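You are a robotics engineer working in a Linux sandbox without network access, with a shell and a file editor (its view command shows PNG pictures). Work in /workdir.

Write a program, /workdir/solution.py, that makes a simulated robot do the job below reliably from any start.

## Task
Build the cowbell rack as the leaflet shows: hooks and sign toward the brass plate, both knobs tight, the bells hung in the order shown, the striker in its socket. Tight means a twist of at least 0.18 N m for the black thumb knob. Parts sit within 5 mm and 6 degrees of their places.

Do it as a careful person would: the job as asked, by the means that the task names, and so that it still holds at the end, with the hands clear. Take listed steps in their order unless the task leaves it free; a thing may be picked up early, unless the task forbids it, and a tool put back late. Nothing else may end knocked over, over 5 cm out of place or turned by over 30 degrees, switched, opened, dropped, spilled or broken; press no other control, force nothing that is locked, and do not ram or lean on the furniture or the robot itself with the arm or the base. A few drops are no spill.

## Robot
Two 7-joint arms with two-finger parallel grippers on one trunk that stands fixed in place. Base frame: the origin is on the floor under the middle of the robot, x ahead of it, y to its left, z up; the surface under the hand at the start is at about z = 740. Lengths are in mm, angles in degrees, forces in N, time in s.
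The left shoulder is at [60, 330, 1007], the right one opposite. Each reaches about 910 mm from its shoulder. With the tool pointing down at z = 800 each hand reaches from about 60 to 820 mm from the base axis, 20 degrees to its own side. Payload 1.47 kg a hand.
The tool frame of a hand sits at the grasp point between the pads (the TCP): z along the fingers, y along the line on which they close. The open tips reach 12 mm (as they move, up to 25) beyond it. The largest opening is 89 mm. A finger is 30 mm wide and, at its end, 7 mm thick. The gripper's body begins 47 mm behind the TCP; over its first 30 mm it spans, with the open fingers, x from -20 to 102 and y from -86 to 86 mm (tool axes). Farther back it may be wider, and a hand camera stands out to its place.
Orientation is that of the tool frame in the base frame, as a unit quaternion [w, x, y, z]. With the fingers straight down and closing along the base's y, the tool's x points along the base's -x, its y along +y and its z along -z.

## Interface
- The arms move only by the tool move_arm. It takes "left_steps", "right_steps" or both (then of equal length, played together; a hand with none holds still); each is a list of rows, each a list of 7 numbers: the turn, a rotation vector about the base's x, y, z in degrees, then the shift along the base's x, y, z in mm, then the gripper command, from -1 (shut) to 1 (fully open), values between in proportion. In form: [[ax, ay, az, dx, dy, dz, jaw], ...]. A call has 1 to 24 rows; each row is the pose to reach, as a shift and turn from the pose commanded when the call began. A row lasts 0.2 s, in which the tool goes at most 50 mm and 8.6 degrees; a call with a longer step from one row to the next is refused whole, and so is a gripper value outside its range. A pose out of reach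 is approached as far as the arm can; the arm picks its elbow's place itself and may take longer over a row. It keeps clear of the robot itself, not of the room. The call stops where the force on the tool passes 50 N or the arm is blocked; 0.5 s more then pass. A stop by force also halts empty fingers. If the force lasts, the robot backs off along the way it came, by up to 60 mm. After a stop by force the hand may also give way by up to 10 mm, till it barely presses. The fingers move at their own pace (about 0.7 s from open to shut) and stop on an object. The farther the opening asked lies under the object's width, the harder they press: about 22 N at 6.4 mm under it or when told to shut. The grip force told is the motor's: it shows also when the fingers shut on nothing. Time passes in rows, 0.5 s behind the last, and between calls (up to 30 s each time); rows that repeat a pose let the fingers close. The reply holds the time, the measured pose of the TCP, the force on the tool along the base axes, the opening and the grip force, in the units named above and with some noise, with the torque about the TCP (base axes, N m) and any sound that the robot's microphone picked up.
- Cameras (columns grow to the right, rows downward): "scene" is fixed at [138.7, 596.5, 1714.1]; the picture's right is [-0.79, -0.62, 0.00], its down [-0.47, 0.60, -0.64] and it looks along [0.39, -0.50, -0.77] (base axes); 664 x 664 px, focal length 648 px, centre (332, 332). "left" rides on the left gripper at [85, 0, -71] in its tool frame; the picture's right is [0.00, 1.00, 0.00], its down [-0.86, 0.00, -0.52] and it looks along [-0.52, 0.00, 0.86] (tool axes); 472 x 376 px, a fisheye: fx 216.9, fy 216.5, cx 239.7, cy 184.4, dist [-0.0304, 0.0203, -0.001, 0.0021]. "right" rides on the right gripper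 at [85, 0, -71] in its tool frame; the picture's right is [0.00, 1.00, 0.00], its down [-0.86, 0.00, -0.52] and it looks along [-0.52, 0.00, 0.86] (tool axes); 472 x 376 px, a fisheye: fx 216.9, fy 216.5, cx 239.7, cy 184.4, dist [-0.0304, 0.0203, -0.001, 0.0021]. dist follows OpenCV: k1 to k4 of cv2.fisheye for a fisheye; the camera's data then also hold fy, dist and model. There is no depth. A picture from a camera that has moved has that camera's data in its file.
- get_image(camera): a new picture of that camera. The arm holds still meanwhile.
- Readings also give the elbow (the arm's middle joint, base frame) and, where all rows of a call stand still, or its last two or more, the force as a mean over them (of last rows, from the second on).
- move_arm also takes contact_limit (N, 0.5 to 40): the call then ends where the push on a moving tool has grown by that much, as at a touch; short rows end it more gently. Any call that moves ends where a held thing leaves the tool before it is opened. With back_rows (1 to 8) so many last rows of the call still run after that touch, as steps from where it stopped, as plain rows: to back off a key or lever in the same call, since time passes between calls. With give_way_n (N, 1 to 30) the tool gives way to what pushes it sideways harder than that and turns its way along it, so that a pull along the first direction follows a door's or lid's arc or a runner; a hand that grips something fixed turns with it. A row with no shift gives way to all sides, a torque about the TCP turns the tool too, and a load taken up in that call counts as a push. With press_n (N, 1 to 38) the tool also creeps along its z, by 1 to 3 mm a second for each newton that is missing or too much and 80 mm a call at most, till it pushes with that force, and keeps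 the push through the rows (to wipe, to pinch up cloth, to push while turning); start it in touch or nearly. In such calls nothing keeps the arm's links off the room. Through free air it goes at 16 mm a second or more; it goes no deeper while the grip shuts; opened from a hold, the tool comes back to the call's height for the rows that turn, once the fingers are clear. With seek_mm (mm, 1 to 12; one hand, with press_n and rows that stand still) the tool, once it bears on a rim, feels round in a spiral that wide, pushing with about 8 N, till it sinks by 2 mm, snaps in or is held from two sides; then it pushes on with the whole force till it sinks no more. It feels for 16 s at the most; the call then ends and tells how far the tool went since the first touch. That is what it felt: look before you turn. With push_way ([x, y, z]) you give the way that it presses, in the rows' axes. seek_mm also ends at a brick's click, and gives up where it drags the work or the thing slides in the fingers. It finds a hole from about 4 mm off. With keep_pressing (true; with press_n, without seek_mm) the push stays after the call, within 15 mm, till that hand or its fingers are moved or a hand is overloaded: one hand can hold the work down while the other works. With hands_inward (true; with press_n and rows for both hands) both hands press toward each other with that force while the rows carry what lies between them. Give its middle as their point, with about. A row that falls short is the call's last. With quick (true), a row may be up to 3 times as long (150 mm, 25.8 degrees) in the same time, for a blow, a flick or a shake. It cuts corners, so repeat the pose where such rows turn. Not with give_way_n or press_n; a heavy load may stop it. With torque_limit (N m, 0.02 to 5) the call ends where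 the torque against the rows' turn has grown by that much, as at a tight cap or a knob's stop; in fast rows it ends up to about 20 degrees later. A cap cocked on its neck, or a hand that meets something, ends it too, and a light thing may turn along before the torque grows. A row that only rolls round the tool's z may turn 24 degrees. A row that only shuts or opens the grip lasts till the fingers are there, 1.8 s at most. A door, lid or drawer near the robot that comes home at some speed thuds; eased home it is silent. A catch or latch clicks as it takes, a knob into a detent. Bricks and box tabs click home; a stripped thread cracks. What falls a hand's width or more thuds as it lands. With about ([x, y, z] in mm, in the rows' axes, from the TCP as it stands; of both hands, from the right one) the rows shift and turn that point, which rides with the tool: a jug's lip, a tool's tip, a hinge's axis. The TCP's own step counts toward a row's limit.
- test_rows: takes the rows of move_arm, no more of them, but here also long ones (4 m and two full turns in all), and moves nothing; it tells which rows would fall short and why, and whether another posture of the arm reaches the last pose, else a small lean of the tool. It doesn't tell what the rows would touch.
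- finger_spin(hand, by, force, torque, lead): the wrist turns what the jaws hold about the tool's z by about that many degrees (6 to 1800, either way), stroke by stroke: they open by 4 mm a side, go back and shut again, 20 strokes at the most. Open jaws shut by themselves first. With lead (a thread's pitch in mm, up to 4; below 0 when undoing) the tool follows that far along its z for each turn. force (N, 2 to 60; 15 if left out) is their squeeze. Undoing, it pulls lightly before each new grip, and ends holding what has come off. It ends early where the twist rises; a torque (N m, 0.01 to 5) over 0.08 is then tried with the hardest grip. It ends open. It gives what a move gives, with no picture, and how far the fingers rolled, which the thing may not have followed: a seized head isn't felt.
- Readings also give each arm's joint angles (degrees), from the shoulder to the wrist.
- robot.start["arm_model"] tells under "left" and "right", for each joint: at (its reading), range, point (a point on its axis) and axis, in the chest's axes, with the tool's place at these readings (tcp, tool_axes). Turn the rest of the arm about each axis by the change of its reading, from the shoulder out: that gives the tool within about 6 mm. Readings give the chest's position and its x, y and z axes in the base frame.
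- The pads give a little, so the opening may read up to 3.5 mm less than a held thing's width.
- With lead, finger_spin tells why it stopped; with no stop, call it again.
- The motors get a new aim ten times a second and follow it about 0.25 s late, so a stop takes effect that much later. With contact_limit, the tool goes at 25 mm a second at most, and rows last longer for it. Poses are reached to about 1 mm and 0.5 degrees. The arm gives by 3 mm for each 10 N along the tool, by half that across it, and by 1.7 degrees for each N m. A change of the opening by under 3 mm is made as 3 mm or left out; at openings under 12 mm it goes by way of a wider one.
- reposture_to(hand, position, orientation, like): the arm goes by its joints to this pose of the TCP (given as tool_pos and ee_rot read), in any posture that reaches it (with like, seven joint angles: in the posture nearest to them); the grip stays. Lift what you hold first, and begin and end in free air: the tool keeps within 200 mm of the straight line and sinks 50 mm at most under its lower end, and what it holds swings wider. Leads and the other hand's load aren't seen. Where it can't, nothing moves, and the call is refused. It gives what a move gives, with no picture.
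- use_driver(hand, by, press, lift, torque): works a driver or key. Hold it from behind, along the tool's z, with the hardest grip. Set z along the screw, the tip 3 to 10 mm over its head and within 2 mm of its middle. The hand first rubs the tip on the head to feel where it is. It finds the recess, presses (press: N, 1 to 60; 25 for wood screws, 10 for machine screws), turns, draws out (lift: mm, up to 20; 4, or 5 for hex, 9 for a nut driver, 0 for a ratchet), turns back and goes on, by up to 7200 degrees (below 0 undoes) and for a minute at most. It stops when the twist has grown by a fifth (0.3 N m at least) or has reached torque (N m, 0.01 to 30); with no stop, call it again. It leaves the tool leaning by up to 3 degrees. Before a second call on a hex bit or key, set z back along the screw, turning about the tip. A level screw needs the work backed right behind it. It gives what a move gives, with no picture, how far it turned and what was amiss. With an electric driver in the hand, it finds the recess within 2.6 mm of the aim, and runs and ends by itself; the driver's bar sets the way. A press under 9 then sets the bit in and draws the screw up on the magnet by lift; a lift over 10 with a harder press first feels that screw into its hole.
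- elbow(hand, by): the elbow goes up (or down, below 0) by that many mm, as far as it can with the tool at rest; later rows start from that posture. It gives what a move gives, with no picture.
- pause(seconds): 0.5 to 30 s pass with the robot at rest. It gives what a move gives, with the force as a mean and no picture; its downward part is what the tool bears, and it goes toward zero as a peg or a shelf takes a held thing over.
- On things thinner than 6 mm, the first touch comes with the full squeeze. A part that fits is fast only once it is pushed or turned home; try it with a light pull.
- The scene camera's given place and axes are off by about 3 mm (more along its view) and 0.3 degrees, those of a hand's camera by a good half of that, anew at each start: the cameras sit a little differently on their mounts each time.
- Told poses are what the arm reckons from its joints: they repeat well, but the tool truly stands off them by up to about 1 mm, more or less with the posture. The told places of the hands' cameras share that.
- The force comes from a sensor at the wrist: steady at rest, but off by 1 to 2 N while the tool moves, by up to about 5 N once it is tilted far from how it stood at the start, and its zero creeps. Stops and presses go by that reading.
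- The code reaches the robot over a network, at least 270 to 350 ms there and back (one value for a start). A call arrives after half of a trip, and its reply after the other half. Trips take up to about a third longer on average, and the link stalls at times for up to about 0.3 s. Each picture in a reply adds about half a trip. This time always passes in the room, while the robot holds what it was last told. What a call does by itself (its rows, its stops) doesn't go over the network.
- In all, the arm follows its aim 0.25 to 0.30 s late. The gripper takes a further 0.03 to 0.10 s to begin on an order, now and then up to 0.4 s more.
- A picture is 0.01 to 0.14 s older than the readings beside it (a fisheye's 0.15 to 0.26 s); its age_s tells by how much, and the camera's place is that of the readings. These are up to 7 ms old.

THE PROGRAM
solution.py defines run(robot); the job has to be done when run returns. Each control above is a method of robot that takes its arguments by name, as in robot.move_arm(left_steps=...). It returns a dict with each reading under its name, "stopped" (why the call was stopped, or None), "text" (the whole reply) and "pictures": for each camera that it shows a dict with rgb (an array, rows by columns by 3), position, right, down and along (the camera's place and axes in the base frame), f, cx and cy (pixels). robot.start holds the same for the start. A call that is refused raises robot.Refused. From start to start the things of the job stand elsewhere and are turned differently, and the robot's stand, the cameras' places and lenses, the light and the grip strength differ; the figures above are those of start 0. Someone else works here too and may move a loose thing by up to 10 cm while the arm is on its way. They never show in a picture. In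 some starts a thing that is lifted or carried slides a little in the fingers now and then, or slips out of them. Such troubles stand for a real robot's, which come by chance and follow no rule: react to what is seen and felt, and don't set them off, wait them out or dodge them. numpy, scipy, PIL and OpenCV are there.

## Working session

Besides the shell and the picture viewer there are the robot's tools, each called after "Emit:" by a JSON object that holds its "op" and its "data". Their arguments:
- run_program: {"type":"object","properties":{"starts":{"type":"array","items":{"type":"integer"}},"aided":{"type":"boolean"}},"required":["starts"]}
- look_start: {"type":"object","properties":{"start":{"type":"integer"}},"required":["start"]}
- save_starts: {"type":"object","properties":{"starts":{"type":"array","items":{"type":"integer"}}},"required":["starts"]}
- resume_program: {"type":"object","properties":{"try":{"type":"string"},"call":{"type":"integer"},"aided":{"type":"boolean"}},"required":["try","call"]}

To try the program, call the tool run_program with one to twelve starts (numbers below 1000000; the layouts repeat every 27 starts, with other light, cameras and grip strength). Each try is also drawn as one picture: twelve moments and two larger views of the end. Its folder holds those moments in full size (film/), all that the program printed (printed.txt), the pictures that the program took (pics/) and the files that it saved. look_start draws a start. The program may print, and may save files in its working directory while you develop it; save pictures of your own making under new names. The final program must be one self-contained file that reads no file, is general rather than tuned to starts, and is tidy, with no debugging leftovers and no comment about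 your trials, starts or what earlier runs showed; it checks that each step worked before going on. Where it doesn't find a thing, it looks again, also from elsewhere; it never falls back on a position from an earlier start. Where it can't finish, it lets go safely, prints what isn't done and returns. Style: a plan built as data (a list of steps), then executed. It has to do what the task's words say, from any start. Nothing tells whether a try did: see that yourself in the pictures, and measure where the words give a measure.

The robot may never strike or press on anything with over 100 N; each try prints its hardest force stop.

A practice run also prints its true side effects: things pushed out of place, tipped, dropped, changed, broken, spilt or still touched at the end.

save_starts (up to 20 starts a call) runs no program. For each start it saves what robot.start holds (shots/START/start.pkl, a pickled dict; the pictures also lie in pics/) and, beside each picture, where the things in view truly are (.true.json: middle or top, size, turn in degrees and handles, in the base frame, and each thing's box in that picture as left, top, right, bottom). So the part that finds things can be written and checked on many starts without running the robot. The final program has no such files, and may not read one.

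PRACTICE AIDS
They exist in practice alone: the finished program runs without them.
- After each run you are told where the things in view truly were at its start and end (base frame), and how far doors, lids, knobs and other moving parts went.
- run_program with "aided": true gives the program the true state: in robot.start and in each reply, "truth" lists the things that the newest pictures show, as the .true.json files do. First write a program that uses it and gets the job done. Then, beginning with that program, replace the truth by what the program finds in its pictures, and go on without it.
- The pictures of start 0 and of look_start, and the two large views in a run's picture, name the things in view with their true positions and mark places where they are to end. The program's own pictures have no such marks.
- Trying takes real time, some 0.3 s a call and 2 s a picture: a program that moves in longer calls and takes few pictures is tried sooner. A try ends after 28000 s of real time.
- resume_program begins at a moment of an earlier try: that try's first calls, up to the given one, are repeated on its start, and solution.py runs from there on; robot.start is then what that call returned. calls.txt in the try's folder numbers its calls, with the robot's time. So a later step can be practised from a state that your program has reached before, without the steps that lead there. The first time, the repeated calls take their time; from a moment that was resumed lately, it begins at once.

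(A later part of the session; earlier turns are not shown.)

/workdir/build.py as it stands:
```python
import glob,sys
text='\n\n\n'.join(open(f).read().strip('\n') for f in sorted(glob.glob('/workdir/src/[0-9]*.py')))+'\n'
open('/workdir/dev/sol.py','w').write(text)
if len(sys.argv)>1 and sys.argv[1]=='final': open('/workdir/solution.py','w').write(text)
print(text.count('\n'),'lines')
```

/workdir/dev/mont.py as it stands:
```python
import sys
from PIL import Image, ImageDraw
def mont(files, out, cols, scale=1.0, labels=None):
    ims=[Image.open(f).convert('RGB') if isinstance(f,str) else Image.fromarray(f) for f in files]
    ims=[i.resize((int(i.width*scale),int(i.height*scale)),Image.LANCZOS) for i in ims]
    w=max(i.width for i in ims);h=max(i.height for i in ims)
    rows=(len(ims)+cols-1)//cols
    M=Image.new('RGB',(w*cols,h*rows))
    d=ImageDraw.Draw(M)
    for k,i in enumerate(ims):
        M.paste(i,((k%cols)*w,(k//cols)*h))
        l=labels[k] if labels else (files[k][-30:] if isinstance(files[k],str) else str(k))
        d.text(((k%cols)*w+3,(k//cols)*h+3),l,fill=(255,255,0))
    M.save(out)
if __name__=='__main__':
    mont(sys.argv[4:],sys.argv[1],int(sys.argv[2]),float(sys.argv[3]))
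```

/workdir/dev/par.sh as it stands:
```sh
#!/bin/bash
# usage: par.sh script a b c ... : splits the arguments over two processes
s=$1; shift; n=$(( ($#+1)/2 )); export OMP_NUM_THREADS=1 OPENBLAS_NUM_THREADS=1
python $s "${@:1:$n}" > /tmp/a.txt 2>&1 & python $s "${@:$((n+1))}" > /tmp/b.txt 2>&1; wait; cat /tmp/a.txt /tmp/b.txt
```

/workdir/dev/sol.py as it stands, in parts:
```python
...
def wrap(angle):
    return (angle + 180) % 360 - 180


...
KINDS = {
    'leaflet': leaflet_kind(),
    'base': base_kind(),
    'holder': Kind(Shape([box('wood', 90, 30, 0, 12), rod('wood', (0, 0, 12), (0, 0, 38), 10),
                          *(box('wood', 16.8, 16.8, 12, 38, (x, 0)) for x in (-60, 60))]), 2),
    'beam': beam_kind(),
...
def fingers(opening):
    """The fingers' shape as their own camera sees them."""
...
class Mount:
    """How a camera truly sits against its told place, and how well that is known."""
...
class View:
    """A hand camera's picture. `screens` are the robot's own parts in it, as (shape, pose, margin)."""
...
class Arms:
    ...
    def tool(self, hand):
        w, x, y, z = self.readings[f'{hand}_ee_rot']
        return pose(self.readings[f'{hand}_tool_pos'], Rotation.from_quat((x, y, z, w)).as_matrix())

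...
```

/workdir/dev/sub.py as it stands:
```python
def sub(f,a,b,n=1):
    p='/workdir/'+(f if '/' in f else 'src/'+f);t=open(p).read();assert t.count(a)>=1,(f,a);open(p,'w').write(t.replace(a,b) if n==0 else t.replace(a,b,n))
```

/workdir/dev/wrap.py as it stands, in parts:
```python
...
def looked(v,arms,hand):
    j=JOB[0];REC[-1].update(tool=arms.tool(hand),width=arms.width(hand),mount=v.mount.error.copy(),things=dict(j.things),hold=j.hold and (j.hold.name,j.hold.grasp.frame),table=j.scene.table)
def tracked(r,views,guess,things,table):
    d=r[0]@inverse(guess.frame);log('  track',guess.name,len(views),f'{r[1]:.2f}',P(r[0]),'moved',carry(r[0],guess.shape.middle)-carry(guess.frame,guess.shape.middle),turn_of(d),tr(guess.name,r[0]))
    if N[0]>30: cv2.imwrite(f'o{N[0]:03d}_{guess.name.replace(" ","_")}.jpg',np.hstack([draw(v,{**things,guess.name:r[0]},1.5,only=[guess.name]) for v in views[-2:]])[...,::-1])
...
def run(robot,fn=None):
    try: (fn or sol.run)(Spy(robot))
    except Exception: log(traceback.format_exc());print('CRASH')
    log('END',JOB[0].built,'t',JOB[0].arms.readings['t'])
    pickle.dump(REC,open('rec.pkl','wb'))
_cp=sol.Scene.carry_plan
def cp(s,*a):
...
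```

```bash
cd /workdir; cat dev/mock.py
```

```text
"""Kinematic stand-in for the robot: python mock.py layout[:drop-name:rest] ..."""
import os,sys,time
from data import *
import wrap as W, sol
TONE=dict(table=(0,0,0),slate=(.15,.21,-.35),black=(.1,.1,-1.),white=(.13,.11,.5),wood=(.45,-.4,-.1),yellow=(.45,-1.4,-.25),red=(1.6,-.15,-.9),green=(-1.1,-.45,-.8),paper=(.15,.1,.5));TONE[None]=(.15,.15,.2)
def rgb(c):
    a,b,l=np.array(TONE[c])+(-.17,-.12,4.8);g=l-(a+b)/3;return np.exp([g+a,g,g+b])-10
L0=pickle.load(open('/workdir/runs/014_start0/log.pkl','rb'))[0][1]['pictures']['right']
V0=View(L0,Mount(),[]);rows,cols=np.indices((376,472));x=(cols+.5-L0['cx'])/L0['f'];y=(rows+.5-L0['cy'])/L0['fy']
an=np.interp(np.hypot(x,y),V0.spread(np.linspace(0,1.5,80)),np.linspace(0,1.5,80));RAYS=np.dstack([unit(np.dstack([x,y]))*np.sin(an)[...,None],np.cos(an)]).reshape(-1,3).astype('f4')
def render(cam,placed,tb):
    d=RAYS@cam[:3,:3].T.astype('f4');e=cam[:3,3];t=(e[2]-TABLE)/np.maximum(-d[:,2],1e-3);im=np.where((inside(tb,e+d*t[:,None])>0)[:,None],rgb('table'),(60,80,130))
    for sh,F in placed:
        B=inverse(F);eye=carry(B,e)
        for (c,lo,hi),pl in zip(sh.solids,sh.faces):
            p=np.vstack([lo,hi]);m=p.mean(0);r=length(p-m).max();v=carry(F,m)-e;D=length(v)
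            i=np.flatnonzero(d@(v/D).astype('f4')>(np.sqrt(1-(r/D)**2) if D>r else -1))
            rate=d[i]@F[:3,:3]@pl[:,:3].T;cr=(pl[:,3]-pl[:,:3]@eye)/np.where(rate==0,1e-9,rate);en=np.where(rate<0,cr,-1e9);k=en.argmax(1);en=en.max(1)
            ok=(en>0)&(en<np.where(rate>=0,cr,1e9).min(1))&(en<t[i]);i=i[ok];t[i]=en[ok];n=pl[k[ok],:3]
            col=np.where(((n[:,1]<-.9)&bool(sh.front))[:,None],rgb(sh.front or c),rgb(c));im[i]=col*(.85+.4*(n@F[:3,:3].T@unit((.5,.35,.8))))[:,None]
    im=cv2.GaussianBlur(im.reshape(376,472,3),(0,0),.7)+np.random.normal(size=(376,472,1))*1.5
    return im.clip(0,255).astype('u1')
class Mock:
    class Refused(Exception): pass
    def __init__(s,n,drop=None,rest=0):
        s.T,s.tb=world(n);s.tool={h:PARK[h].copy() for h in HANDS};s.w={h:88.9 for h in HANDS};s.held=None;s.t=0;s.drop=drop;s.rest=int(rest);s.rng=np.random.default_rng(n)
        s.mount={h:twist(s.rng.normal(size=6)*[1.5,1.5,1.5,.2,.2,.2]) for h in HANDS};s.start=s.reply()
    def reply(s,stopped=None):
        r=dict(stopped=stopped,t=round(s.t))
        for h in HANDS: r.update({h+'_tool_pos':s.tool[h][:3,3].tolist(),h+'_ee_rot':Rotation.from_matrix(s.tool[h][:3,:3]).as_quat(scalar_first=True).tolist(),h+'_grip_width':s.w[h],h+'_joint angles':[0]*7,h+'_wrist_force':[0,0,0],h+'_torque':[0,0,0]})
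        return r
    def get_image(s,camera):
        c=s.tool[camera]@CAMERA;u,_,v=np.linalg.svd(c[:3,:3]);c[:3,:3]=u@v
        im=render(c@s.mount[camera],[(KINDS[n].shape,f) for n,f in s.T.items()]+[(fingers(round(s.w[camera])),s.tool[camera])],s.tb)
        return dict(pictures={camera:dict(L0,rgb=im,position=c[:3,3],right=c[:3,0],down=c[:3,1],along=c[:3,2])},truth=[dict(name=n,centre=carry(f,KINDS[n].shape.middle),yaw=round(turn_of(f)[2]),tilt=0) for n,f in s.T.items()])
    def reposture_to(s,hand,**k): s.tool[hand]=PARK[hand].copy();return s.reply()
    def finger_spin(s,hand,**k):
        if k['by']<0:
            n=s.held[0];s.T[n][2,3]+=6;s.tool[hand][2,3]+=6;return s.reply('off')
        n=s.held[0];s.held=None;s.w[hand]=42;dz=928-s.T[n][2,3];s.T[n][2,3]+=dz;s.tool[hand][2,3]+=dz;s.t+=150
        return s.reply('the twist at the wrist rose to the torque asked for')
    def floor(s,n):
        F=s.T[n];low=carry(F,KINDS[n].shape.corners)[:,2].min();p=carry(inverse(s.T['base']),carry(F,KINDS[n].shape.core))
        if 'bell' in n and low>800: return 1
        if low>880 and n in('beam','sign','first knob','second knob'): return low-{'beam':910,'sign':928}.get(n,934)
        return low-(759.6 if inside(PLATE_BOUNDS,p)>0 else 740)
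    def move_arm(s,left_steps=None,right_steps=None,**o):
        h='left' if left_steps else 'right';R=np.array(left_steps or right_steps);assert len(R)<=24,len(R);s.t+=.2*len(R)+.8
        Q=turn(np.vstack([[0,0,0],R[:,:3]]));assert length(np.diff(np.vstack([[0,0,0],R[:,3:6]]),axis=0)).max()<=50 and length(turn_of(Q[1:]@Q[:-1].transpose(0,2,1))).max()<=8.6,'long row'
        T0=s.tool[h].copy();want=(R[-1,6]+1)*44.45;stop=None
        for r in R:
            old=s.tool[h];s.tool[h]=pose(T0[:3,3]+r[3:6],turn(r[:3])@T0[:3,:3]);P=Postures(h,s.tool[h][None])
            if P.span[0]>648 or abs(P.roll[0])>170: W.log('MOCK out of reach',P.span,P.roll)
            if s.held and s.held[1]==h:
                n=s.held[0];s.T[n]=s.tool[h]@s.held[2];f=s.floor(n)
                if f<0 and o.get('contact_limit'): s.tool[h][2,3]-=f;s.T[n][2,3]-=f;stop='the force on the tool changed';break
                if n==s.drop and s.T[n][2,3]>830:
                    s.drop=None;s.held=None;s.w[h]=0;k=KINDS[n]
                    for _ in range(200):
                        F=standing(*(s.T[n][:2,3]+s.rng.normal(size=2)*70),740,s.rng.uniform(0,360))@k.rests[s.rest]
                        if inside(s.tb,F[:3,3])>60 and clearance(((F@k.shape.boxes[0])[None],k.shape.boxes[1]),boxes_of([(KINDS[m].shape,f) for m,f in without(s.T,n).items()]))[0]>3: break
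                    s.T[n]=F;return s.reply('the held thing left the tool')
            if s.w[h]<3 and o.get('contact_limit')==25:
                B=s.T['base'];d=(s.tool[h]-old)[:3,3]@B[:3,1]*-np.sign(B[0,1])*.9;s.T['base']=pulled(B,*((d,0) if carry(inverse(B),old[:3,3])[0]<0 else (0,d)),0)
            else:
                c=clearance(P.boxes(gripper(max(4,round(s.w[h])))),boxes_of([(KINDS[m].shape,f) for m,f in without(s.T,s.held and s.held[0]).items()]))[0]
                if c<0: W.log('MOCK collision',round(c,1),s.tool[h][:3,3])
        if s.held and s.held[1]==h:
            if want>s.w[h]: s.held=None;s.w[h]=want
        elif want<1 and s.w[h]>3:
            s.w[h]=0
            for n,F in s.T.items():
                for p in KINDS[n].pinches:
                    c=carry(inverse(s.tool[h])@F,p.centre)
                    if abs(c[0])<14 and abs(c[1])<9 and -5<c[2]<25 and not s.held and (KINDS[n].folds>2 or abs(F[:3,p.axis]@s.tool[h][:3,1])>.9):
                        s.T[n]=shifted(F,-c[1]*s.tool[h][:3,1]);s.held=(n,h,inverse(s.tool[h])@s.T[n]);s.w[h]=p.width-1
        else: s.w[h]=want
        return s.reply(stop)
if __name__=='__main__':
    for a in sys.argv[1:]:
        d=f'/workdir/mock/{a.replace(" ","_")}';os.system(f'rm -rf {d};mkdir -p {d}');os.chdir(d);W.LOG=None;W.N[0]=0;W.REC.clear();t0=W.T0=time.time()
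        p=a.replace('_',' ').split(':');m=Mock(int(p[0]),*p[1:]);W.run(m);t=open('log.txt').read();os.remove('rec.pkl')
        print(a,len(W.JOB[0].built),'calls',W.N[0],'sim',round(m.t),'cpu',round(time.time()-t0),'MB',__import__('resource').getrusage(0).ru_maxrss//1000,{k:t.count(k) for k in('TROUBLE','RELAY','FIND','stroke','MOCK','ASIDE') if k in t},flush=True)
        if 0: print('   mount err',[np.r_[(e:=inverse(m.mount[h])@twist(W.JOB[0].arms.mounts[h].error))[:3,3],turn_of(e)*10].round(1) for h in HANDS])
```

```bash
cd /workdir; python - <<'E'
import sys; sys.path.insert(0,'dev')
from sub import sub
sub('dev/wrap.py',"table=j.scene.table)\ndef tracked","table=j.scene.table)\n    with open('rec.stream','ab') as f: pickle.dump(REC.pop(),f)\ndef tracked")
sub('dev/wrap.py',"    pickle.dump(REC,open('rec.pkl','wb'))\n","")
sub('dev/mock.py',"os.remove('rec.pkl')","os.remove('rec.stream')")
sub('dev/mock.py',"(KINDS[n].folds>2 or abs(F[:3,p.axis]@s.tool[h][:3,1])>.9)","((abs(F[:3,2]@s.tool[h][:3,1])>.9)==(p.axis==2) if KINDS[n].folds>2 else abs(F[:3,p.axis]@s.tool[h][:3,1])>.9)")
E
cat dev/recs.py; python build.py; echo -e "import sys; sys.path.insert(0,'/workdir/dev')\nfrom wrap import run" > solution.py; timeout 400 dev/par.sh dev/mock.py 19 7:second_post:1
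```

```text
from data import *
def load(run):
    R=pickle.load(open(f'/workdir/runs/{run}/rec.pkl','rb'));return [r for r in R if 'tool' in r]
def view(r,mount=None):
    if mount is None: mount=Mount();mount.error=r['mount']
    return View(r['pic'],mount,[(fingers(round(r['width'])),r['tool'],1.)])
1918 lines
19 11 calls 411 sim 1099 cpu 80 MB 283 {'RELAY': 2, 'FIND': 2, 'stroke': 2, 'MOCK': 2, 'ASIDE': 3}
7:second_post:1 11 calls 453 sim 1177 cpu 89 MB 282 {'TROUBLE': 2, 'RELAY': 10, 'FIND': 3, 'stroke': 1, 'ASIDE': 1}
```

```bash
cd /workdir; cat > dev/recs.py <<'E'
from data import *
import os
def load(run):
    if os.path.exists(f'/workdir/runs/{run}/rec.stream'):
        R=[]
        with open(f'/workdir/runs/{run}/rec.stream','rb') as f:
            while True:
                try: R.append(pickle.load(f))
                except EOFError: return R
    R=pickle.load(open(f'/workdir/runs/{run}/rec.pkl','rb'));return [r for r in R if 'tool' in r]
def view(r,mount=None):
    if mount is None: mount=Mount();mount.error=r['mount']
    return View(r['pic'],mount,[(fingers(round(r['width'])),r['tool'],1.)])
E
grep -E "plan|TROUBLE|ASIDE" mock/7:second_post:1/log.txt | cut -c1-150 | head -30; df -h /workdir | tail -1; du -sh runs mock; pgrep -f mock.py
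```

```text
[42 32s] ASIDE white bell
[42 33s]  plan white bell  right pinch (0, 0, 22.200000000000003) from [ 822.1 -164.4  779.6   -2.9   -1.   -20. ] to [ 677.  -476.7  779.6  -90.   -2
[54 35s]  plan white bell held right pinch (0, 0, 22.200000000000003) from [ 821.6 -164.6  809.6   -3.5   -1.2  -20. ] to [ 677.  -476.6  779.3  -89.8
[63 36s]  plan first post  left pinch (0, 0, 128) from [605.  218.  890.  -14.9   0.   -0. ] to [639.7  42.4 898.    5.9   0.    0. ] 
[74 36s]  plan first post held left pinch (0, 0, 128) from [605.1 218.  935.  -15.    0.   -0. ] to [639.8  42.4 898.    5.9   0.   -0.1] 
[88 39s]  plan second post  left pinch (0, 0, 128) from [719.3 188.5 889.8 -15.4  -2.7  -9.6] to [480.5 132.9 877.8 -30.   -5.   -8.7] RELAY
[98 40s]  plan second post held left pinch (0, 0, 128) from [719.2 188.5 934.8 -15.1  -2.6  -9.7] to [480.3 133.  878.  -30.   -4.9  -8.6] RELAY
[99 40s] TROUBLE a part slipped out of the left hand [(array([689.2, 156.4, 973.7]), [0, 0, 0, 0, 0, 0, 0], 0)] 
[108 44s]  plan second post  left pinch (0, 0, 95) from [730.2  35.9 769.2 -74.6  -9.6  -2.7] to [642.  -99.8 788.4 -90.  -10.    0. ] RELAY
[117 46s]  plan second post held left pinch (0, 0, 95) from [730.2  35.6 799.2 -74.7  -9.6  -2.6] to [642.  -99.9 788.4 -90.   -9.9   0. ] RELAY
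[126 47s]  plan second post  right pinch (0, 0, 128) from [ 642.  -138.7  792.9  -90.    30.    -0. ] to [ 671.9 -269.   890.7  -84.1  -59.7   -6.2] 
[140 49s]  plan second post held right pinch (0, 0, 128) from [ 642.1 -138.   822.9  -90.    30.     0. ] to [ 672.  -269.5  890.2  -84.2  -59.6   -6.
[143 49s] TROUBLE the base is not where it was [(array([ 672. , -269.5,  937.2]), [0, 0, 0, 0, 0, 0, 0], 21)] 
[149 51s]  plan second post held right pinch (0, 0, 128) from [645.2 -67.9 939.2  80.    0.   -0. ] to [ 671.9 -269.6  890.2  -84.2  -59.6   -6.3] 
[163 53s]  plan beam  right pinch (0, 0, 10) from [514.4 -17.5 768.5  83.   -0.    0. ] to [ 656.4 -124.6  938.5   96.2   -0.    -0. ] 
[173 54s]  plan beam held right pinch (0, 0, 10) from [514.3 -17.5 798.5  83.   -0.    0. ] to [ 656.5 -124.7  937.7   96.1    0.3    0.3] 
[186 56s]  plan first knob  left pinch (0, 0, 9) from [510.9 219.1 767.5  -8.6  -0.   -0. ] to [638.   42.5 955.5 -23.8  -0.   -0. ] 
[195 56s]  plan first knob held left pinch (0, 0, 9) from [511.  218.9 797.5  -8.6  -0.   -0. ] to [638.   42.5 955.7 -23.8  -0.2  -0.5] 
[208 59s]  plan second knob  left pinch (0, 0, 9) from [653.  333.  767.5  -0.5   0.    0. ] to [ 507.   -38.   767.5 -105.     0.    -0. ] RELAY
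[217 60s]  plan second knob held left pinch (0, 0, 9) from [653.1 333.  797.5  -0.5   0.    0. ] to [ 507.   -38.1  767.9 -105.    -0.5    0.1] RELAY
[226 62s]  plan second knob  right pinch (0, 0, 9) from [506.9 -38.2 767.5  45.    0.   -0. ] to [ 674.4 -291.7  955.4    6.2    0.     0. ] 
[238 63s]  plan second knob held right pinch (0, 0, 9) from [506.9 -38.2 797.5  45.   -0.   -0. ] to [ 674.5 -291.7  955.5    6.2    0.1   -0.2] 
[252 65s]  plan sign  left pinch (0, 0, 34) from [637. 401. 784.  19.   0.   0.] to [502.  77. 784. -90.   0.  -0.] RELAY
[261 66s]  plan sign held left pinch (0, 0, 34) from [637. 401. 814.  19.  -0.   0.] to [502.   77.1 784.5 -90.    0.2   0. ] RELAY
[270 67s]  plan sign  right pinch (0, 0, 34) from [502.   77.  792.5  90.    0.   -0. ] to [ 656.4 -124.7  980.5   96.1    0.1    0. ] 
[280 68s]  plan sign held right pinch (0, 0, 34) from [502.   77.1 822.5  90.    0.   -0. ] to [ 656.4 -124.7  980.5   96.1   -0.3   -0. ] 
[298 70s]  plan red bell  right pinch (0, 0, 68) from [ 613.2 -383.   826.5   24.6    0.     0. ] to [607.6 -18.2 929.1   6.2   0.1   0. ] 
[309 71s]  plan red bell held right pinch (0, 0, 68) from [ 613.1 -383.   856.5   25.3    0.     0. ] to [608.5 -18.1 930.1   6.3   0.1   0.3] 
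[325 73s]  plan yellow bell  right pinch (0, 0, 61.599999999999994) from [ 578.2 -492.1  820.1  -54.8    0.     0. ] to [615.6 -91.8 929.1   6.2   0.1
[336 73s]  plan yellow bell held right pinch (0, 0, 61.599999999999994) from [ 578.2 -492.2  850.1  -54.3    0.     0. ] to [615.4 -91.8 929.3   6.2  
/dev/vda        252G  3.2G   79G   4% /
764M	runs
245M	mock
```

Emit:
{"op": "run_program", "data": {"starts": [55,73,64,58,61,74,75,54,56,66,69,78], "aided": true}}

```text
start 55: the program ran to its end; ended at 1922 s after 651 calls; force stops 0; side effects: rk white is still touched; picture: runs/020_start55/film.png
truly, at the start (base frame, mm): slate rack base middle [818.0, 15.0, 765.0], turned -82.0 degrees; oak post middle [568.0, 323.0, 840.0], turned -75.0 degrees; oak post middle [684.0, 354.0, 840.0], turned -75.0 degrees; hook beam middle [582.0, 63.0, 753.0], turned 95.0 degrees; supper sign middle [661.0, 473.0, 765.0], turned 30.0 degrees; red cowbell middle [572.0, -300.0, 782.0], turned 0.0 degrees; yellow cowbell middle [592.0, -216.0, 778.0], turned -16.0 degrees; green cowbell middle [679.0, -391.0, 776.0], turned 89.0 degrees; white cowbell middle [629.0, -456.0, 773.0], turned -156.0 degrees; bell striker middle [626.0, 339.0, 805.0], turned -75.0 degrees; black thumb knob middle [678.0, 68.0, 751.0], turned -25.0 degrees; black thumb knob middle [497.0, 290.0, 751.0], turned 64.0 degrees; wooden parts holder middle [626.0, 339.0, 760.0], turned 15.0 degrees
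truly, at the end (base frame, mm): slate rack base middle [678.0, 0.0, 765.0], turned -90.0 degrees; oak post middle [702.0, -168.0, 848.0], turned 179.0 degrees; oak post middle [699.0, 168.0, 848.0], turned -91.0 degrees; hook beam middle [679.0, 1.0, 923.0], turned -90.0 degrees; supper sign middle [700.0, 1.0, 953.0], turned -89.0 degrees; red cowbell middle [662.0, 112.0, 884.0], turned -90.0 degrees; yellow cowbell middle [664.0, 38.0, 887.0], turned 90.0 degrees; green cowbell middle [664.0, -36.0, 890.0], turned 90.0 degrees; white cowbell middle [722.0, -335.0, 781.0], turned -22.0 degrees; bell striker middle [626.0, 338.0, 805.0], turned -75.0 degrees; black thumb knob middle [701.0, -168.0, 939.0], turned -90.0 degrees; black thumb knob middle [698.0, 168.0, 939.0], turned 40.0 degrees; bell rack leaflet middle [1066.0, -60.0, 873.0], turned -95.0 degrees
CRASH

start 73: the program ran to its end; ended at 1799 s after 622 calls; force stops 0; side effects: none; picture: runs/020_start73/film.png
truly, at the start (base frame, mm): slate rack base middle [713.0, -138.0, 765.0], turned -88.0 degrees; oak post middle [635.0, 142.0, 840.0], turned -88.0 degrees; oak post middle [755.0, 146.0, 840.0], turned -88.0 degrees; hook beam middle [593.0, -120.0, 753.0], turned -90.0 degrees; supper sign middle [625.0, 296.0, 765.0], turned 13.0 degrees; red cowbell middle [865.0, -142.0, 782.0], turned -132.0 degrees; yellow cowbell middle [607.0, -430.0, 778.0], turned 174.0 degrees; green cowbell middle [526.0, -392.0, 776.0], turned 165.0 degrees; white cowbell middle [717.0, -483.0, 773.0], turned 149.0 degrees; bell striker middle [695.0, 144.0, 805.0], turned -88.0 degrees; black thumb knob middle [547.0, 230.0, 751.0], turned 114.0 degrees; black thumb knob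 middle [816.0, 7.0, 751.0], turned -77.0 degrees; wooden parts holder middle [695.0, 144.0, 760.0], turned 2.0 degrees
truly, at the end (base frame, mm): slate rack base middle [663.0, -139.0, 765.0], turned -78.0 degrees; oak post middle [719.0, -299.0, 849.0], turned -79.0 degrees; oak post middle [649.0, 29.0, 849.0], turned -78.0 degrees; hook beam middle [663.0, -141.0, 923.0], turned -78.0 degrees; supper sign middle [684.0, -136.0, 953.0], turned -78.0 degrees; red cowbell middle [626.0, -35.0, 883.0], turned 102.0 degrees; yellow cowbell middle [641.0, -107.0, 887.0], turned -78.0 degrees; green cowbell middle [656.0, -180.0, 889.0], turned 102.0 degrees; white cowbell middle [674.0, -252.0, 892.0], turned -78.0 degrees; bell striker middle [657.0, -318.0, 813.0], turned -41.0 degrees; black thumb knob middle [718.0, -300.0, 939.0], turned 140.0 degrees; black thumb knob middle [648.0, 29.0, 939.0], turned -16.0 degrees

start 64: the program ran to its end; ended at 1977 s after 651 calls; force stops 0; side effects: none; picture: runs/020_start64/film.png
truly, at the start (base frame, mm): slate rack base middle [774.0, -77.0, 765.0], turned -92.0 degrees; oak post middle [445.0, 253.0, 840.0], turned -120.0 degrees; oak post middle [548.0, 192.0, 840.0], turned -120.0 degrees; hook beam middle [457.0, -74.0, 753.0], turned -95.0 degrees; supper sign middle [730.0, 292.0, 765.0], turned -4.0 degrees; red cowbell middle [432.0, -505.0, 782.0], turned 85.0 degrees; yellow cowbell middle [598.0, -362.0, 778.0], turned -39.0 degrees; green cowbell middle [752.0, -402.0, 776.0], turned -180.0 degrees; white cowbell middle [446.0, -310.0, 773.0], turned -48.0 degrees; bell striker middle [496.0, 223.0, 805.0], turned -120.0 degrees; black thumb knob middle [585.0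, 102.0, 751.0], turned 67.0 degrees; black thumb knob middle [671.0, 104.0, 751.0], turned 91.0 degrees
truly, at the end (base frame, mm): slate rack base middle [673.0, -82.0, 765.0], turned -83.0 degrees; oak post middle [713.0, -246.0, 849.0], turned -174.0 degrees; oak post middle [675.0, 88.0, 849.0], turned -84.0 degrees; hook beam middle [671.0, -83.0, 923.0], turned -83.0 degrees; supper sign middle [693.0, -81.0, 953.0], turned -83.0 degrees; red cowbell middle [644.0, 26.0, 883.0], turned 97.0 degrees; yellow cowbell middle [652.0, -48.0, 886.0], turned -83.0 degrees; green cowbell middle [662.0, -121.0, 889.0], turned -83.0 degrees; white cowbell middle [671.0, -195.0, 892.0], turned -83.0 degrees; bell striker middle [649.0, -259.0, 813.0], turned -114.0 degrees; black thumb knob middle [712.0, -247.0, 939.0], turned 1.0 degrees; black thumb knob middle [673.0, 87.0, 939.0], turned 88.0 degrees; wooden parts holder middle [496.0, 223.0, 760.0], turned -30.0 degrees; bell rack leaflet middle [975.0, -65.0, 873.0], turned -86.0 degrees
CRASH

start 58: the program ran to its end; ended at 1810 s after 651 calls; force stops 0; side effects: none; picture: runs/020_start58/film.png
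truly, at the start (base frame, mm): slate rack base middle [729.0, -169.0, 765.0], turned -96.0 degrees; oak post middle [535.0, 271.0, 840.0], turned -99.0 degrees; oak post middle [653.0, 252.0, 840.0], turned -99.0 degrees; hook beam middle [488.0, -71.0, 753.0], turned -89.0 degrees; supper sign middle [667.0, 367.0, 765.0], turned -1.0 degrees; red cowbell middle [591.0, -265.0, 782.0], turned -135.0 degrees; yellow cowbell middle [447.0, -355.0, 778.0], turned 75.0 degrees; green cowbell middle [534.0, -348.0, 776.0], turned 158.0 degrees; white cowbell middle [675.0, -428.0, 773.0], turned -29.0 degrees; bell striker middle [594.0, 262.0, 805.0], turned -99.0 degrees; black thumb knob middle [623.0, 177.0, 751.0], turned 138.0 degrees; black thumb knob middle [561.0, 3.0, 751.0], turned -169.0 degrees; wooden parts holder middle [594.0, 262.0, 760.0], turned -9.0 degrees
truly, at the end (base frame, mm): slate rack base middle [650.0, -170.0, 765.0], turned -79.0 degrees; oak post middle [638.0, -1.0, 848.0], turned -79.0 degrees; oak post middle [705.0, -330.0, 848.0], turned -170.0 degrees; hook beam middle [650.0, -170.0, 923.0], turned -78.0 degrees; supper sign middle [672.0, -165.0, 953.0], turned -78.0 degrees; red cowbell middle [614.0, -64.0, 884.0], turned 102.0 degrees; yellow cowbell middle [629.0, -137.0, 887.0], turned 102.0 degrees; green cowbell middle [644.0, -209.0, 890.0], turned 102.0 degrees; white cowbell middle [657.0, -282.0, 892.0], turned 102.0 degrees; bell striker middle [641.0, -348.0, 813.0], turned -92.0 degrees; black thumb knob middle [638.0, -1.0, 939.0], turned 114.0 degrees; black thumb knob middle [704.0, -330.0, 939.0], turned 150.0 degrees
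CRASH

start 61: the program ran to its end; ended at 1325 s after 438 calls; force stops 0; side effects: none; picture: runs/020_start61/film.png
truly, at the start (base frame, mm): slate rack base middle [649.0, -126.0, 765.0], turned -89.0 degrees; oak post middle [605.0, 218.0, 840.0], turned -105.0 degrees; oak post middle [721.0, 187.0, 840.0], turned -105.0 degrees; hook beam middle [493.0, -15.0, 753.0], turned -97.0 degrees; supper sign middle [637.0, 401.0, 765.0], turned 19.0 degrees; red cowbell middle [613.0, -383.0, 782.0], turned -65.0 degrees; yellow cowbell middle [578.0, -492.0, 778.0], turned -144.0 degrees; green cowbell middle [537.0, -269.0, 776.0], turned 120.0 degrees; white cowbell middle [828.0, -166.0, 773.0], turned 176.0 degrees; bell striker middle [663.0, 203.0, 805.0], turned -105.0 degrees; black thumb knob middle [653.0, 333.0, 751.0], turned -105.0 degrees; black thumb knob middle [511.0, 219.0, 751.0], turned -64.0 degrees; wooden parts holder middle [663.0, 203.0, 760.0], turned -15.0 degrees
truly, at the end (base frame, mm): slate rack base middle [640.0, -126.0, 765.0], turned -86.0 degrees; oak post middle [673.0, -292.0, 849.0], turned -177.0 degrees; oak post middle [650.0, 43.0, 849.0], turned -86.0 degrees; hook beam middle [640.0, -127.0, 923.0], turned -86.0 degrees; supper sign middle [662.0, -125.0, 953.0], turned -86.0 degrees; red cowbell middle [617.0, -17.0, 883.0], turned -86.0 degrees; yellow cowbell middle [624.0, -91.0, 887.0], turned -86.0 degrees; green cowbell middle [629.0, -164.0, 889.0], turned -86.0 degrees; white cowbell middle [634.0, -239.0, 892.0], turned -86.0 degrees; bell striker middle [609.0, -301.0, 813.0], turned -102.0 degrees; black thumb knob middle [672.0, -292.0, 939.0], turned 173.0 degrees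; black thumb knob middle [649.0, 43.0, 939.0], turned -80.0 degrees

start 74: the program ran to its end; ended at 1324 s after 440 calls; force stops 0; side effects: none; picture: runs/020_start74/film.png
truly, at the start (base frame, mm): slate rack base middle [650.0, 60.0, 765.0], turned 95.0 degrees; oak post middle [525.0, 330.0, 840.0], turned -96.0 degrees; oak post middle [644.0, 317.0, 840.0], turned -96.0 degrees; hook beam middle [478.0, 60.0, 753.0], turned -93.0 degrees; supper sign middle [625.0, 434.0, 765.0], turned -29.0 degrees; red cowbell middle [566.0, -241.0, 782.0], turned -7.0 degrees; yellow cowbell middle [492.0, -325.0, 778.0], turned -140.0 degrees; green cowbell middle [606.0, -336.0, 776.0], turned 35.0 degrees; white cowbell middle [455.0, -208.0, 773.0], turned -87.0 degrees; bell striker middle [584.0, 324.0, 805.0], turned -96.0 degrees; black thumb knob middle [764.0, 224.0, 751.0], turned 140.0 degrees; black thumb knob middle [866.0, 320.0, 751.0], turned -27.0 degrees
truly, at the end (base frame, mm): slate rack base middle [640.0, 58.0, 765.0], turned 91.0 degrees; oak post middle [614.0, 225.0, 848.0], turned -90.0 degrees; oak post middle [622.0, -110.0, 848.0], turned -90.0 degrees; hook beam middle [640.0, 59.0, 923.0], turned 92.0 degrees; supper sign middle [618.0, 58.0, 953.0], turned 92.0 degrees; red cowbell middle [659.0, -51.0, 884.0], turned -88.0 degrees; yellow cowbell middle [656.0, 23.0, 887.0], turned -88.0 degrees; green cowbell middle [654.0, 97.0, 890.0], turned 92.0 degrees; white cowbell middle [652.0, 170.0, 892.0], turned -88.0 degrees; black thumb knob middle [622.0, -110.0, 939.0], turned 49.0 degrees; wooden parts holder middle [584.0, 324.0, 760.0], turned -6.0 degrees

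start 75: the program ran to its end; ended at 1909 s after 651 calls; force stops 1, the hardest at 50 N; side effects: none; picture: runs/020_start75/film.png
truly, at the start (base frame, mm): slate rack base middle [699.0, -150.0, 765.0], turned 69.0 degrees; oak post middle [613.0, 169.0, 840.0], turned -87.0 degrees; oak post middle [733.0, 176.0, 840.0], turned -87.0 degrees; hook beam middle [476.0, -99.0, 753.0], turned 101.0 degrees; supper sign middle [604.0, 352.0, 765.0], turned 27.0 degrees; red cowbell middle [458.0, -404.0, 782.0], turned -143.0 degrees; yellow cowbell middle [463.0, -494.0, 778.0], turned 43.0 degrees; green cowbell middle [564.0, -399.0, 776.0], turned 21.0 degrees; white cowbell middle [727.0, -449.0, 773.0], turned -34.0 degrees; bell striker middle [673.0, 173.0, 805.0], turned -87.0 degrees; black thumb knob middle [796.0, 297.0, 751.0], turned -117.0 degrees; black thumb knob middle [755.0, 93.0, 751.0], turned 92.0 degrees
truly, at the end (base frame, mm): slate rack base middle [619.0, -127.0, 765.0], turned 81.0 degrees; oak post middle [625.0, 42.0, 849.0], turned -100.0 degrees; oak post middle [571.0, -289.0, 849.0], turned 81.0 degrees; hook beam middle [619.0, -127.0, 923.0], turned 81.0 degrees; supper sign middle [598.0, -123.0, 953.0], turned 81.0 degrees; red cowbell middle [618.0, -240.0, 884.0], turned -99.0 degrees; yellow cowbell middle [629.0, -167.0, 887.0], turned 81.0 degrees; green cowbell middle [642.0, -94.0, 890.0], turned 81.0 degrees; white cowbell middle [653.0, -20.0, 892.0], turned -99.0 degrees; bell striker middle [690.0, 37.0, 813.0], turned -54.0 degrees; black thumb knob middle [572.0, -289.0, 939.0], turned 123.0 degrees; black thumb knob middle [625.0, 42.0, 939.0], turned 93.0 degrees; bell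 rack leaflet middle [967.0, 69.0, 873.0], turned -86.0 degrees
CRASH

start 54: the program ran to its end; ended at 1517 s after 496 calls; force stops 0; side effects: none; picture: runs/020_start54/film.png
truly, at the start (base frame, mm): slate rack base middle [676.0, 18.0, 765.0], turned -76.0 degrees; oak post middle [595.0, 310.0, 840.0], turned -76.0 degrees; oak post middle [712.0, 339.0, 840.0], turned -76.0 degrees; hook beam middle [503.0, 40.0, 753.0], turned -89.0 degrees; supper sign middle [653.0, 428.0, 765.0], turned 24.0 degrees; red cowbell middle [648.0, -310.0, 782.0], turned 14.0 degrees; yellow cowbell middle [547.0, -309.0, 778.0], turned 171.0 degrees; green cowbell middle [455.0, -298.0, 776.0], turned -166.0 degrees; white cowbell middle [757.0, -388.0, 773.0], turned -171.0 degrees; bell striker middle [653.0, 325.0, 805.0], turned -76.0 degrees; black thumb knob middle [417.0, 69.0, 751.0], turned -105.0 degrees; wooden parts holder middle [653.0, 325.0, 760.0], turned 14.0 degrees
truly, at the end (base frame, mm): slate rack base middle [653.0, 9.0, 765.0], turned -84.0 degrees; oak post middle [692.0, -155.0, 849.0], turned -83.0 degrees; oak post middle [655.0, 178.0, 849.0], turned -84.0 degrees; hook beam middle [650.0, 9.0, 923.0], turned -84.0 degrees; supper sign middle [671.0, 10.0, 953.0], turned -84.0 degrees; red cowbell middle [623.0, 117.0, 883.0], turned 96.0 degrees; yellow cowbell middle [625.0, 43.0, 886.0], turned 96.0 degrees; green cowbell middle [641.0, -30.0, 889.0], turned -84.0 degrees; white cowbell middle [514.0, -53.0, 773.0], turned -121.0 degrees; bell striker middle [653.0, 325.0, 805.0], turned -76.0 degrees; black thumb knob middle [654.0, 178.0, 939.0], turned -81.0 degrees; black thumb knob middle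 [690.0, -156.0, 939.0], turned 9.0 degrees
Not done: yellow bell, white bell, striker - no hand can bring the yellow bell to its place

start 56: the program ran to its end; ended at 1207 s after 382 calls; force stops 0; side effects: none; picture: runs/020_start56/film.png
truly, at the start (base frame, mm): slate rack base middle [658.0, -39.0, 765.0], turned -81.0 degrees; oak post middle [549.0, 220.0, 840.0], turned -72.0 degrees; oak post middle [663.0, 257.0, 840.0], turned -72.0 degrees; hook beam middle [481.0, -172.0, 753.0], turned 97.0 degrees; supper sign middle [689.0, 317.0, 765.0], turned 1.0 degrees; red cowbell middle [557.0, -441.0, 782.0], turned 85.0 degrees; yellow cowbell middle [611.0, -350.0, 778.0], turned 55.0 degrees; green cowbell middle [833.0, -283.0, 776.0], turned -162.0 degrees; white cowbell middle [488.0, -425.0, 773.0], turned -111.0 degrees; bell striker middle [606.0, 238.0, 805.0], turned -72.0 degrees; black thumb knob middle [444.0, 103.0, 751.0], turned -145.0 degrees; black thumb knob middle [525.0, 109.0, 751.0], turned 60.0 degrees; wooden parts holder middle [606.0, 238.0, 760.0], turned 18.0 degrees
truly, at the end (base frame, mm): slate rack base middle [658.0, -39.0, 765.0], turned -81.0 degrees; oak post middle [654.0, 131.0, 849.0], turned -82.0 degrees; oak post middle [704.0, -202.0, 849.0], turned -172.0 degrees; hook beam middle [658.0, -38.0, 923.0], turned -81.0 degrees; supper sign middle [678.0, -34.0, 953.0], turned -82.0 degrees; red cowbell middle [624.0, 69.0, 883.0], turned 99.0 degrees; yellow cowbell middle [637.0, -4.0, 887.0], turned 99.0 degrees; green cowbell middle [649.0, -77.0, 889.0], turned -81.0 degrees; white cowbell middle [659.0, -150.0, 892.0], turned -81.0 degrees; bell striker middle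 [641.0, -217.0, 813.0], turned -50.0 degrees; black thumb knob middle [703.0, -202.0, 939.0], turned 172.0 degrees; black thumb knob middle [653.0, 130.0, 939.0], turned 79.0 degrees

start 66: the program ran to its end; ended at 1943 s after 651 calls; force stops 0; side effects: none; picture: runs/020_start66/film.png
truly, at the start (base frame, mm): slate rack base middle [661.0, 8.0, 765.0], turned -107.0 degrees; oak post middle [586.0, 356.0, 840.0], turned -86.0 degrees; oak post middle [706.0, 365.0, 840.0], turned -86.0 degrees; hook beam middle [493.0, 30.0, 753.0], turned -90.0 degrees; supper sign middle [715.0, 468.0, 765.0], turned 14.0 degrees; red cowbell middle [593.0, -286.0, 782.0], turned -19.0 degrees; yellow cowbell middle [414.0, 2.0, 778.0], turned -70.0 degrees; green cowbell middle [485.0, -218.0, 776.0], turned -125.0 degrees; white cowbell middle [508.0, -323.0, 773.0], turned -45.0 degrees; bell striker middle [646.0, 361.0, 805.0], turned -86.0 degrees; black thumb knob middle [471.0, 359.0, 751.0], turned 179.0 degrees; black thumb knob middle [637.0, 287.0, 751.0], turned 92.0 degrees; wooden parts holder middle [646.0, 361.0, 760.0], turned 4.0 degrees
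truly, at the end (base frame, mm): slate rack base middle [645.0, 14.0, 765.0], turned -101.0 degrees; oak post middle [634.0, -155.0, 849.0], turned -12.0 degrees; oak post middle [699.0, 174.0, 849.0], turned -102.0 degrees; hook beam middle [646.0, 14.0, 923.0], turned -101.0 degrees; supper sign middle [667.0, 11.0, 953.0], turned -101.0 degrees; red cowbell middle [653.0, 126.0, 884.0], turned -101.0 degrees; yellow cowbell middle [641.0, 53.0, 887.0], turned -101.0 degrees; green cowbell middle [625.0, -19.0, 890.0], turned -101.0 degrees; white cowbell middle [610.0, -92.0, 892.0], turned -101.0 degrees; bell striker middle [569.0, -148.0, 813.0], turned 135.0 degrees; black thumb knob middle [698.0, 174.0, 939.0], turned 161.0 degrees; black thumb knob middle [634.0, -155.0, 939.0], turned -20.0 degrees; bell rack leaflet middle [937.0, -86.0, 873.0], turned -93.0 degrees
CRASH

start 69: the program ran to its end; ended at 1229 s after 405 calls; force stops 0; side effects: none; picture: runs/020_start69/film.png
truly, at the start (base frame, mm): slate rack base middle [684.0, 12.0, 765.0], turned -82.0 degrees; oak post middle [568.0, 319.0, 840.0], turned -85.0 degrees; oak post middle [688.0, 329.0, 840.0], turned -85.0 degrees; hook beam middle [543.0, 30.0, 753.0], turned -90.0 degrees; supper sign middle [574.0, 428.0, 765.0], turned -31.0 degrees; red cowbell middle [472.0, -222.0, 782.0], turned 118.0 degrees; yellow cowbell middle [492.0, -417.0, 778.0], turned -107.0 degrees; green cowbell middle [807.0, -259.0, 776.0], turned 146.0 degrees; white cowbell middle [673.0, -465.0, 773.0], turned -166.0 degrees; bell striker middle [628.0, 324.0, 805.0], turned -85.0 degrees; black thumb knob middle [765.0, 287.0, 751.0], turned -157.0 degrees; black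 thumb knob middle [467.0, 194.0, 751.0], turned -152.0 degrees
truly, at the end (base frame, mm): slate rack base middle [668.0, 9.0, 765.0], turned -88.0 degrees; oak post middle [697.0, -158.0, 849.0], turned -179.0 degrees; oak post middle [683.0, 177.0, 849.0], turned -88.0 degrees; hook beam middle [668.0, 8.0, 923.0], turned -88.0 degrees; supper sign middle [689.0, 10.0, 953.0], turned -88.0 degrees; red cowbell middle [649.0, 118.0, 884.0], turned 92.0 degrees; yellow cowbell middle [649.0, 44.0, 887.0], turned 92.0 degrees; green cowbell middle [655.0, -30.0, 890.0], turned 92.0 degrees; white cowbell middle [658.0, -104.0, 892.0], turned -88.0 degrees; bell striker middle [631.0, -166.0, 813.0], turned 47.0 degrees; black thumb knob middle [696.0, -158.0, 939.0], turned 133.0 degrees; black thumb knob middle [682.0, 177.0, 939.0], turned -155.0 degrees

start 78: the program ran to its end; ended at 1191 s after 377 calls; force stops 0; side effects: none; picture: runs/020_start78/film.png
truly, at the start (base frame, mm): slate rack base middle [691.0, 43.0, 765.0], turned -94.0 degrees; oak post middle [557.0, 330.0, 840.0], turned -84.0 degrees; oak post middle [676.0, 342.0, 840.0], turned -84.0 degrees; hook beam middle [536.0, 29.0, 753.0], turned -91.0 degrees; supper sign middle [759.0, 426.0, 765.0], turned -3.0 degrees; red cowbell middle [663.0, -272.0, 782.0], turned -30.0 degrees; yellow cowbell middle [542.0, -237.0, 778.0], turned 170.0 degrees; green cowbell middle [795.0, -285.0, 776.0], turned 79.0 degrees; white cowbell middle [654.0, -357.0, 773.0], turned 135.0 degrees; bell striker middle [617.0, 336.0, 805.0], turned -84.0 degrees; black thumb knob middle [477.0, 326.0, 751.0], turned -22.0 degrees; black thumb knob middle [465.0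, 100.0, 751.0], turned 108.0 degrees; wooden parts holder middle [617.0, 336.0, 760.0], turned 6.0 degrees
truly, at the end (base frame, mm): slate rack base middle [673.0, 44.0, 765.0], turned -94.0 degrees; oak post middle [682.0, -125.0, 849.0], turned -5.0 degrees; oak post middle [707.0, 209.0, 849.0], turned -96.0 degrees; hook beam middle [673.0, 44.0, 923.0], turned -94.0 degrees; supper sign middle [695.0, 42.0, 957.0], turned -95.0 degrees; red cowbell middle [667.0, 156.0, 884.0], turned -94.0 degrees; yellow cowbell middle [661.0, 82.0, 887.0], turned 86.0 degrees; green cowbell middle [656.0, 8.0, 890.0], turned 86.0 degrees; white cowbell middle [650.0, -65.0, 892.0], turned 86.0 degrees; bell striker middle [616.0, -126.0, 813.0], turned 99.0 degrees; black thumb knob middle [681.0, -125.0, 939.0], turned -85.0 degrees; black thumb knob middle [707.0, 210.0, 939.0], turned 120.0 degrees; wooden parts holder middle [615.0, 336.0, 760.0], turned 6.0 degrees
```

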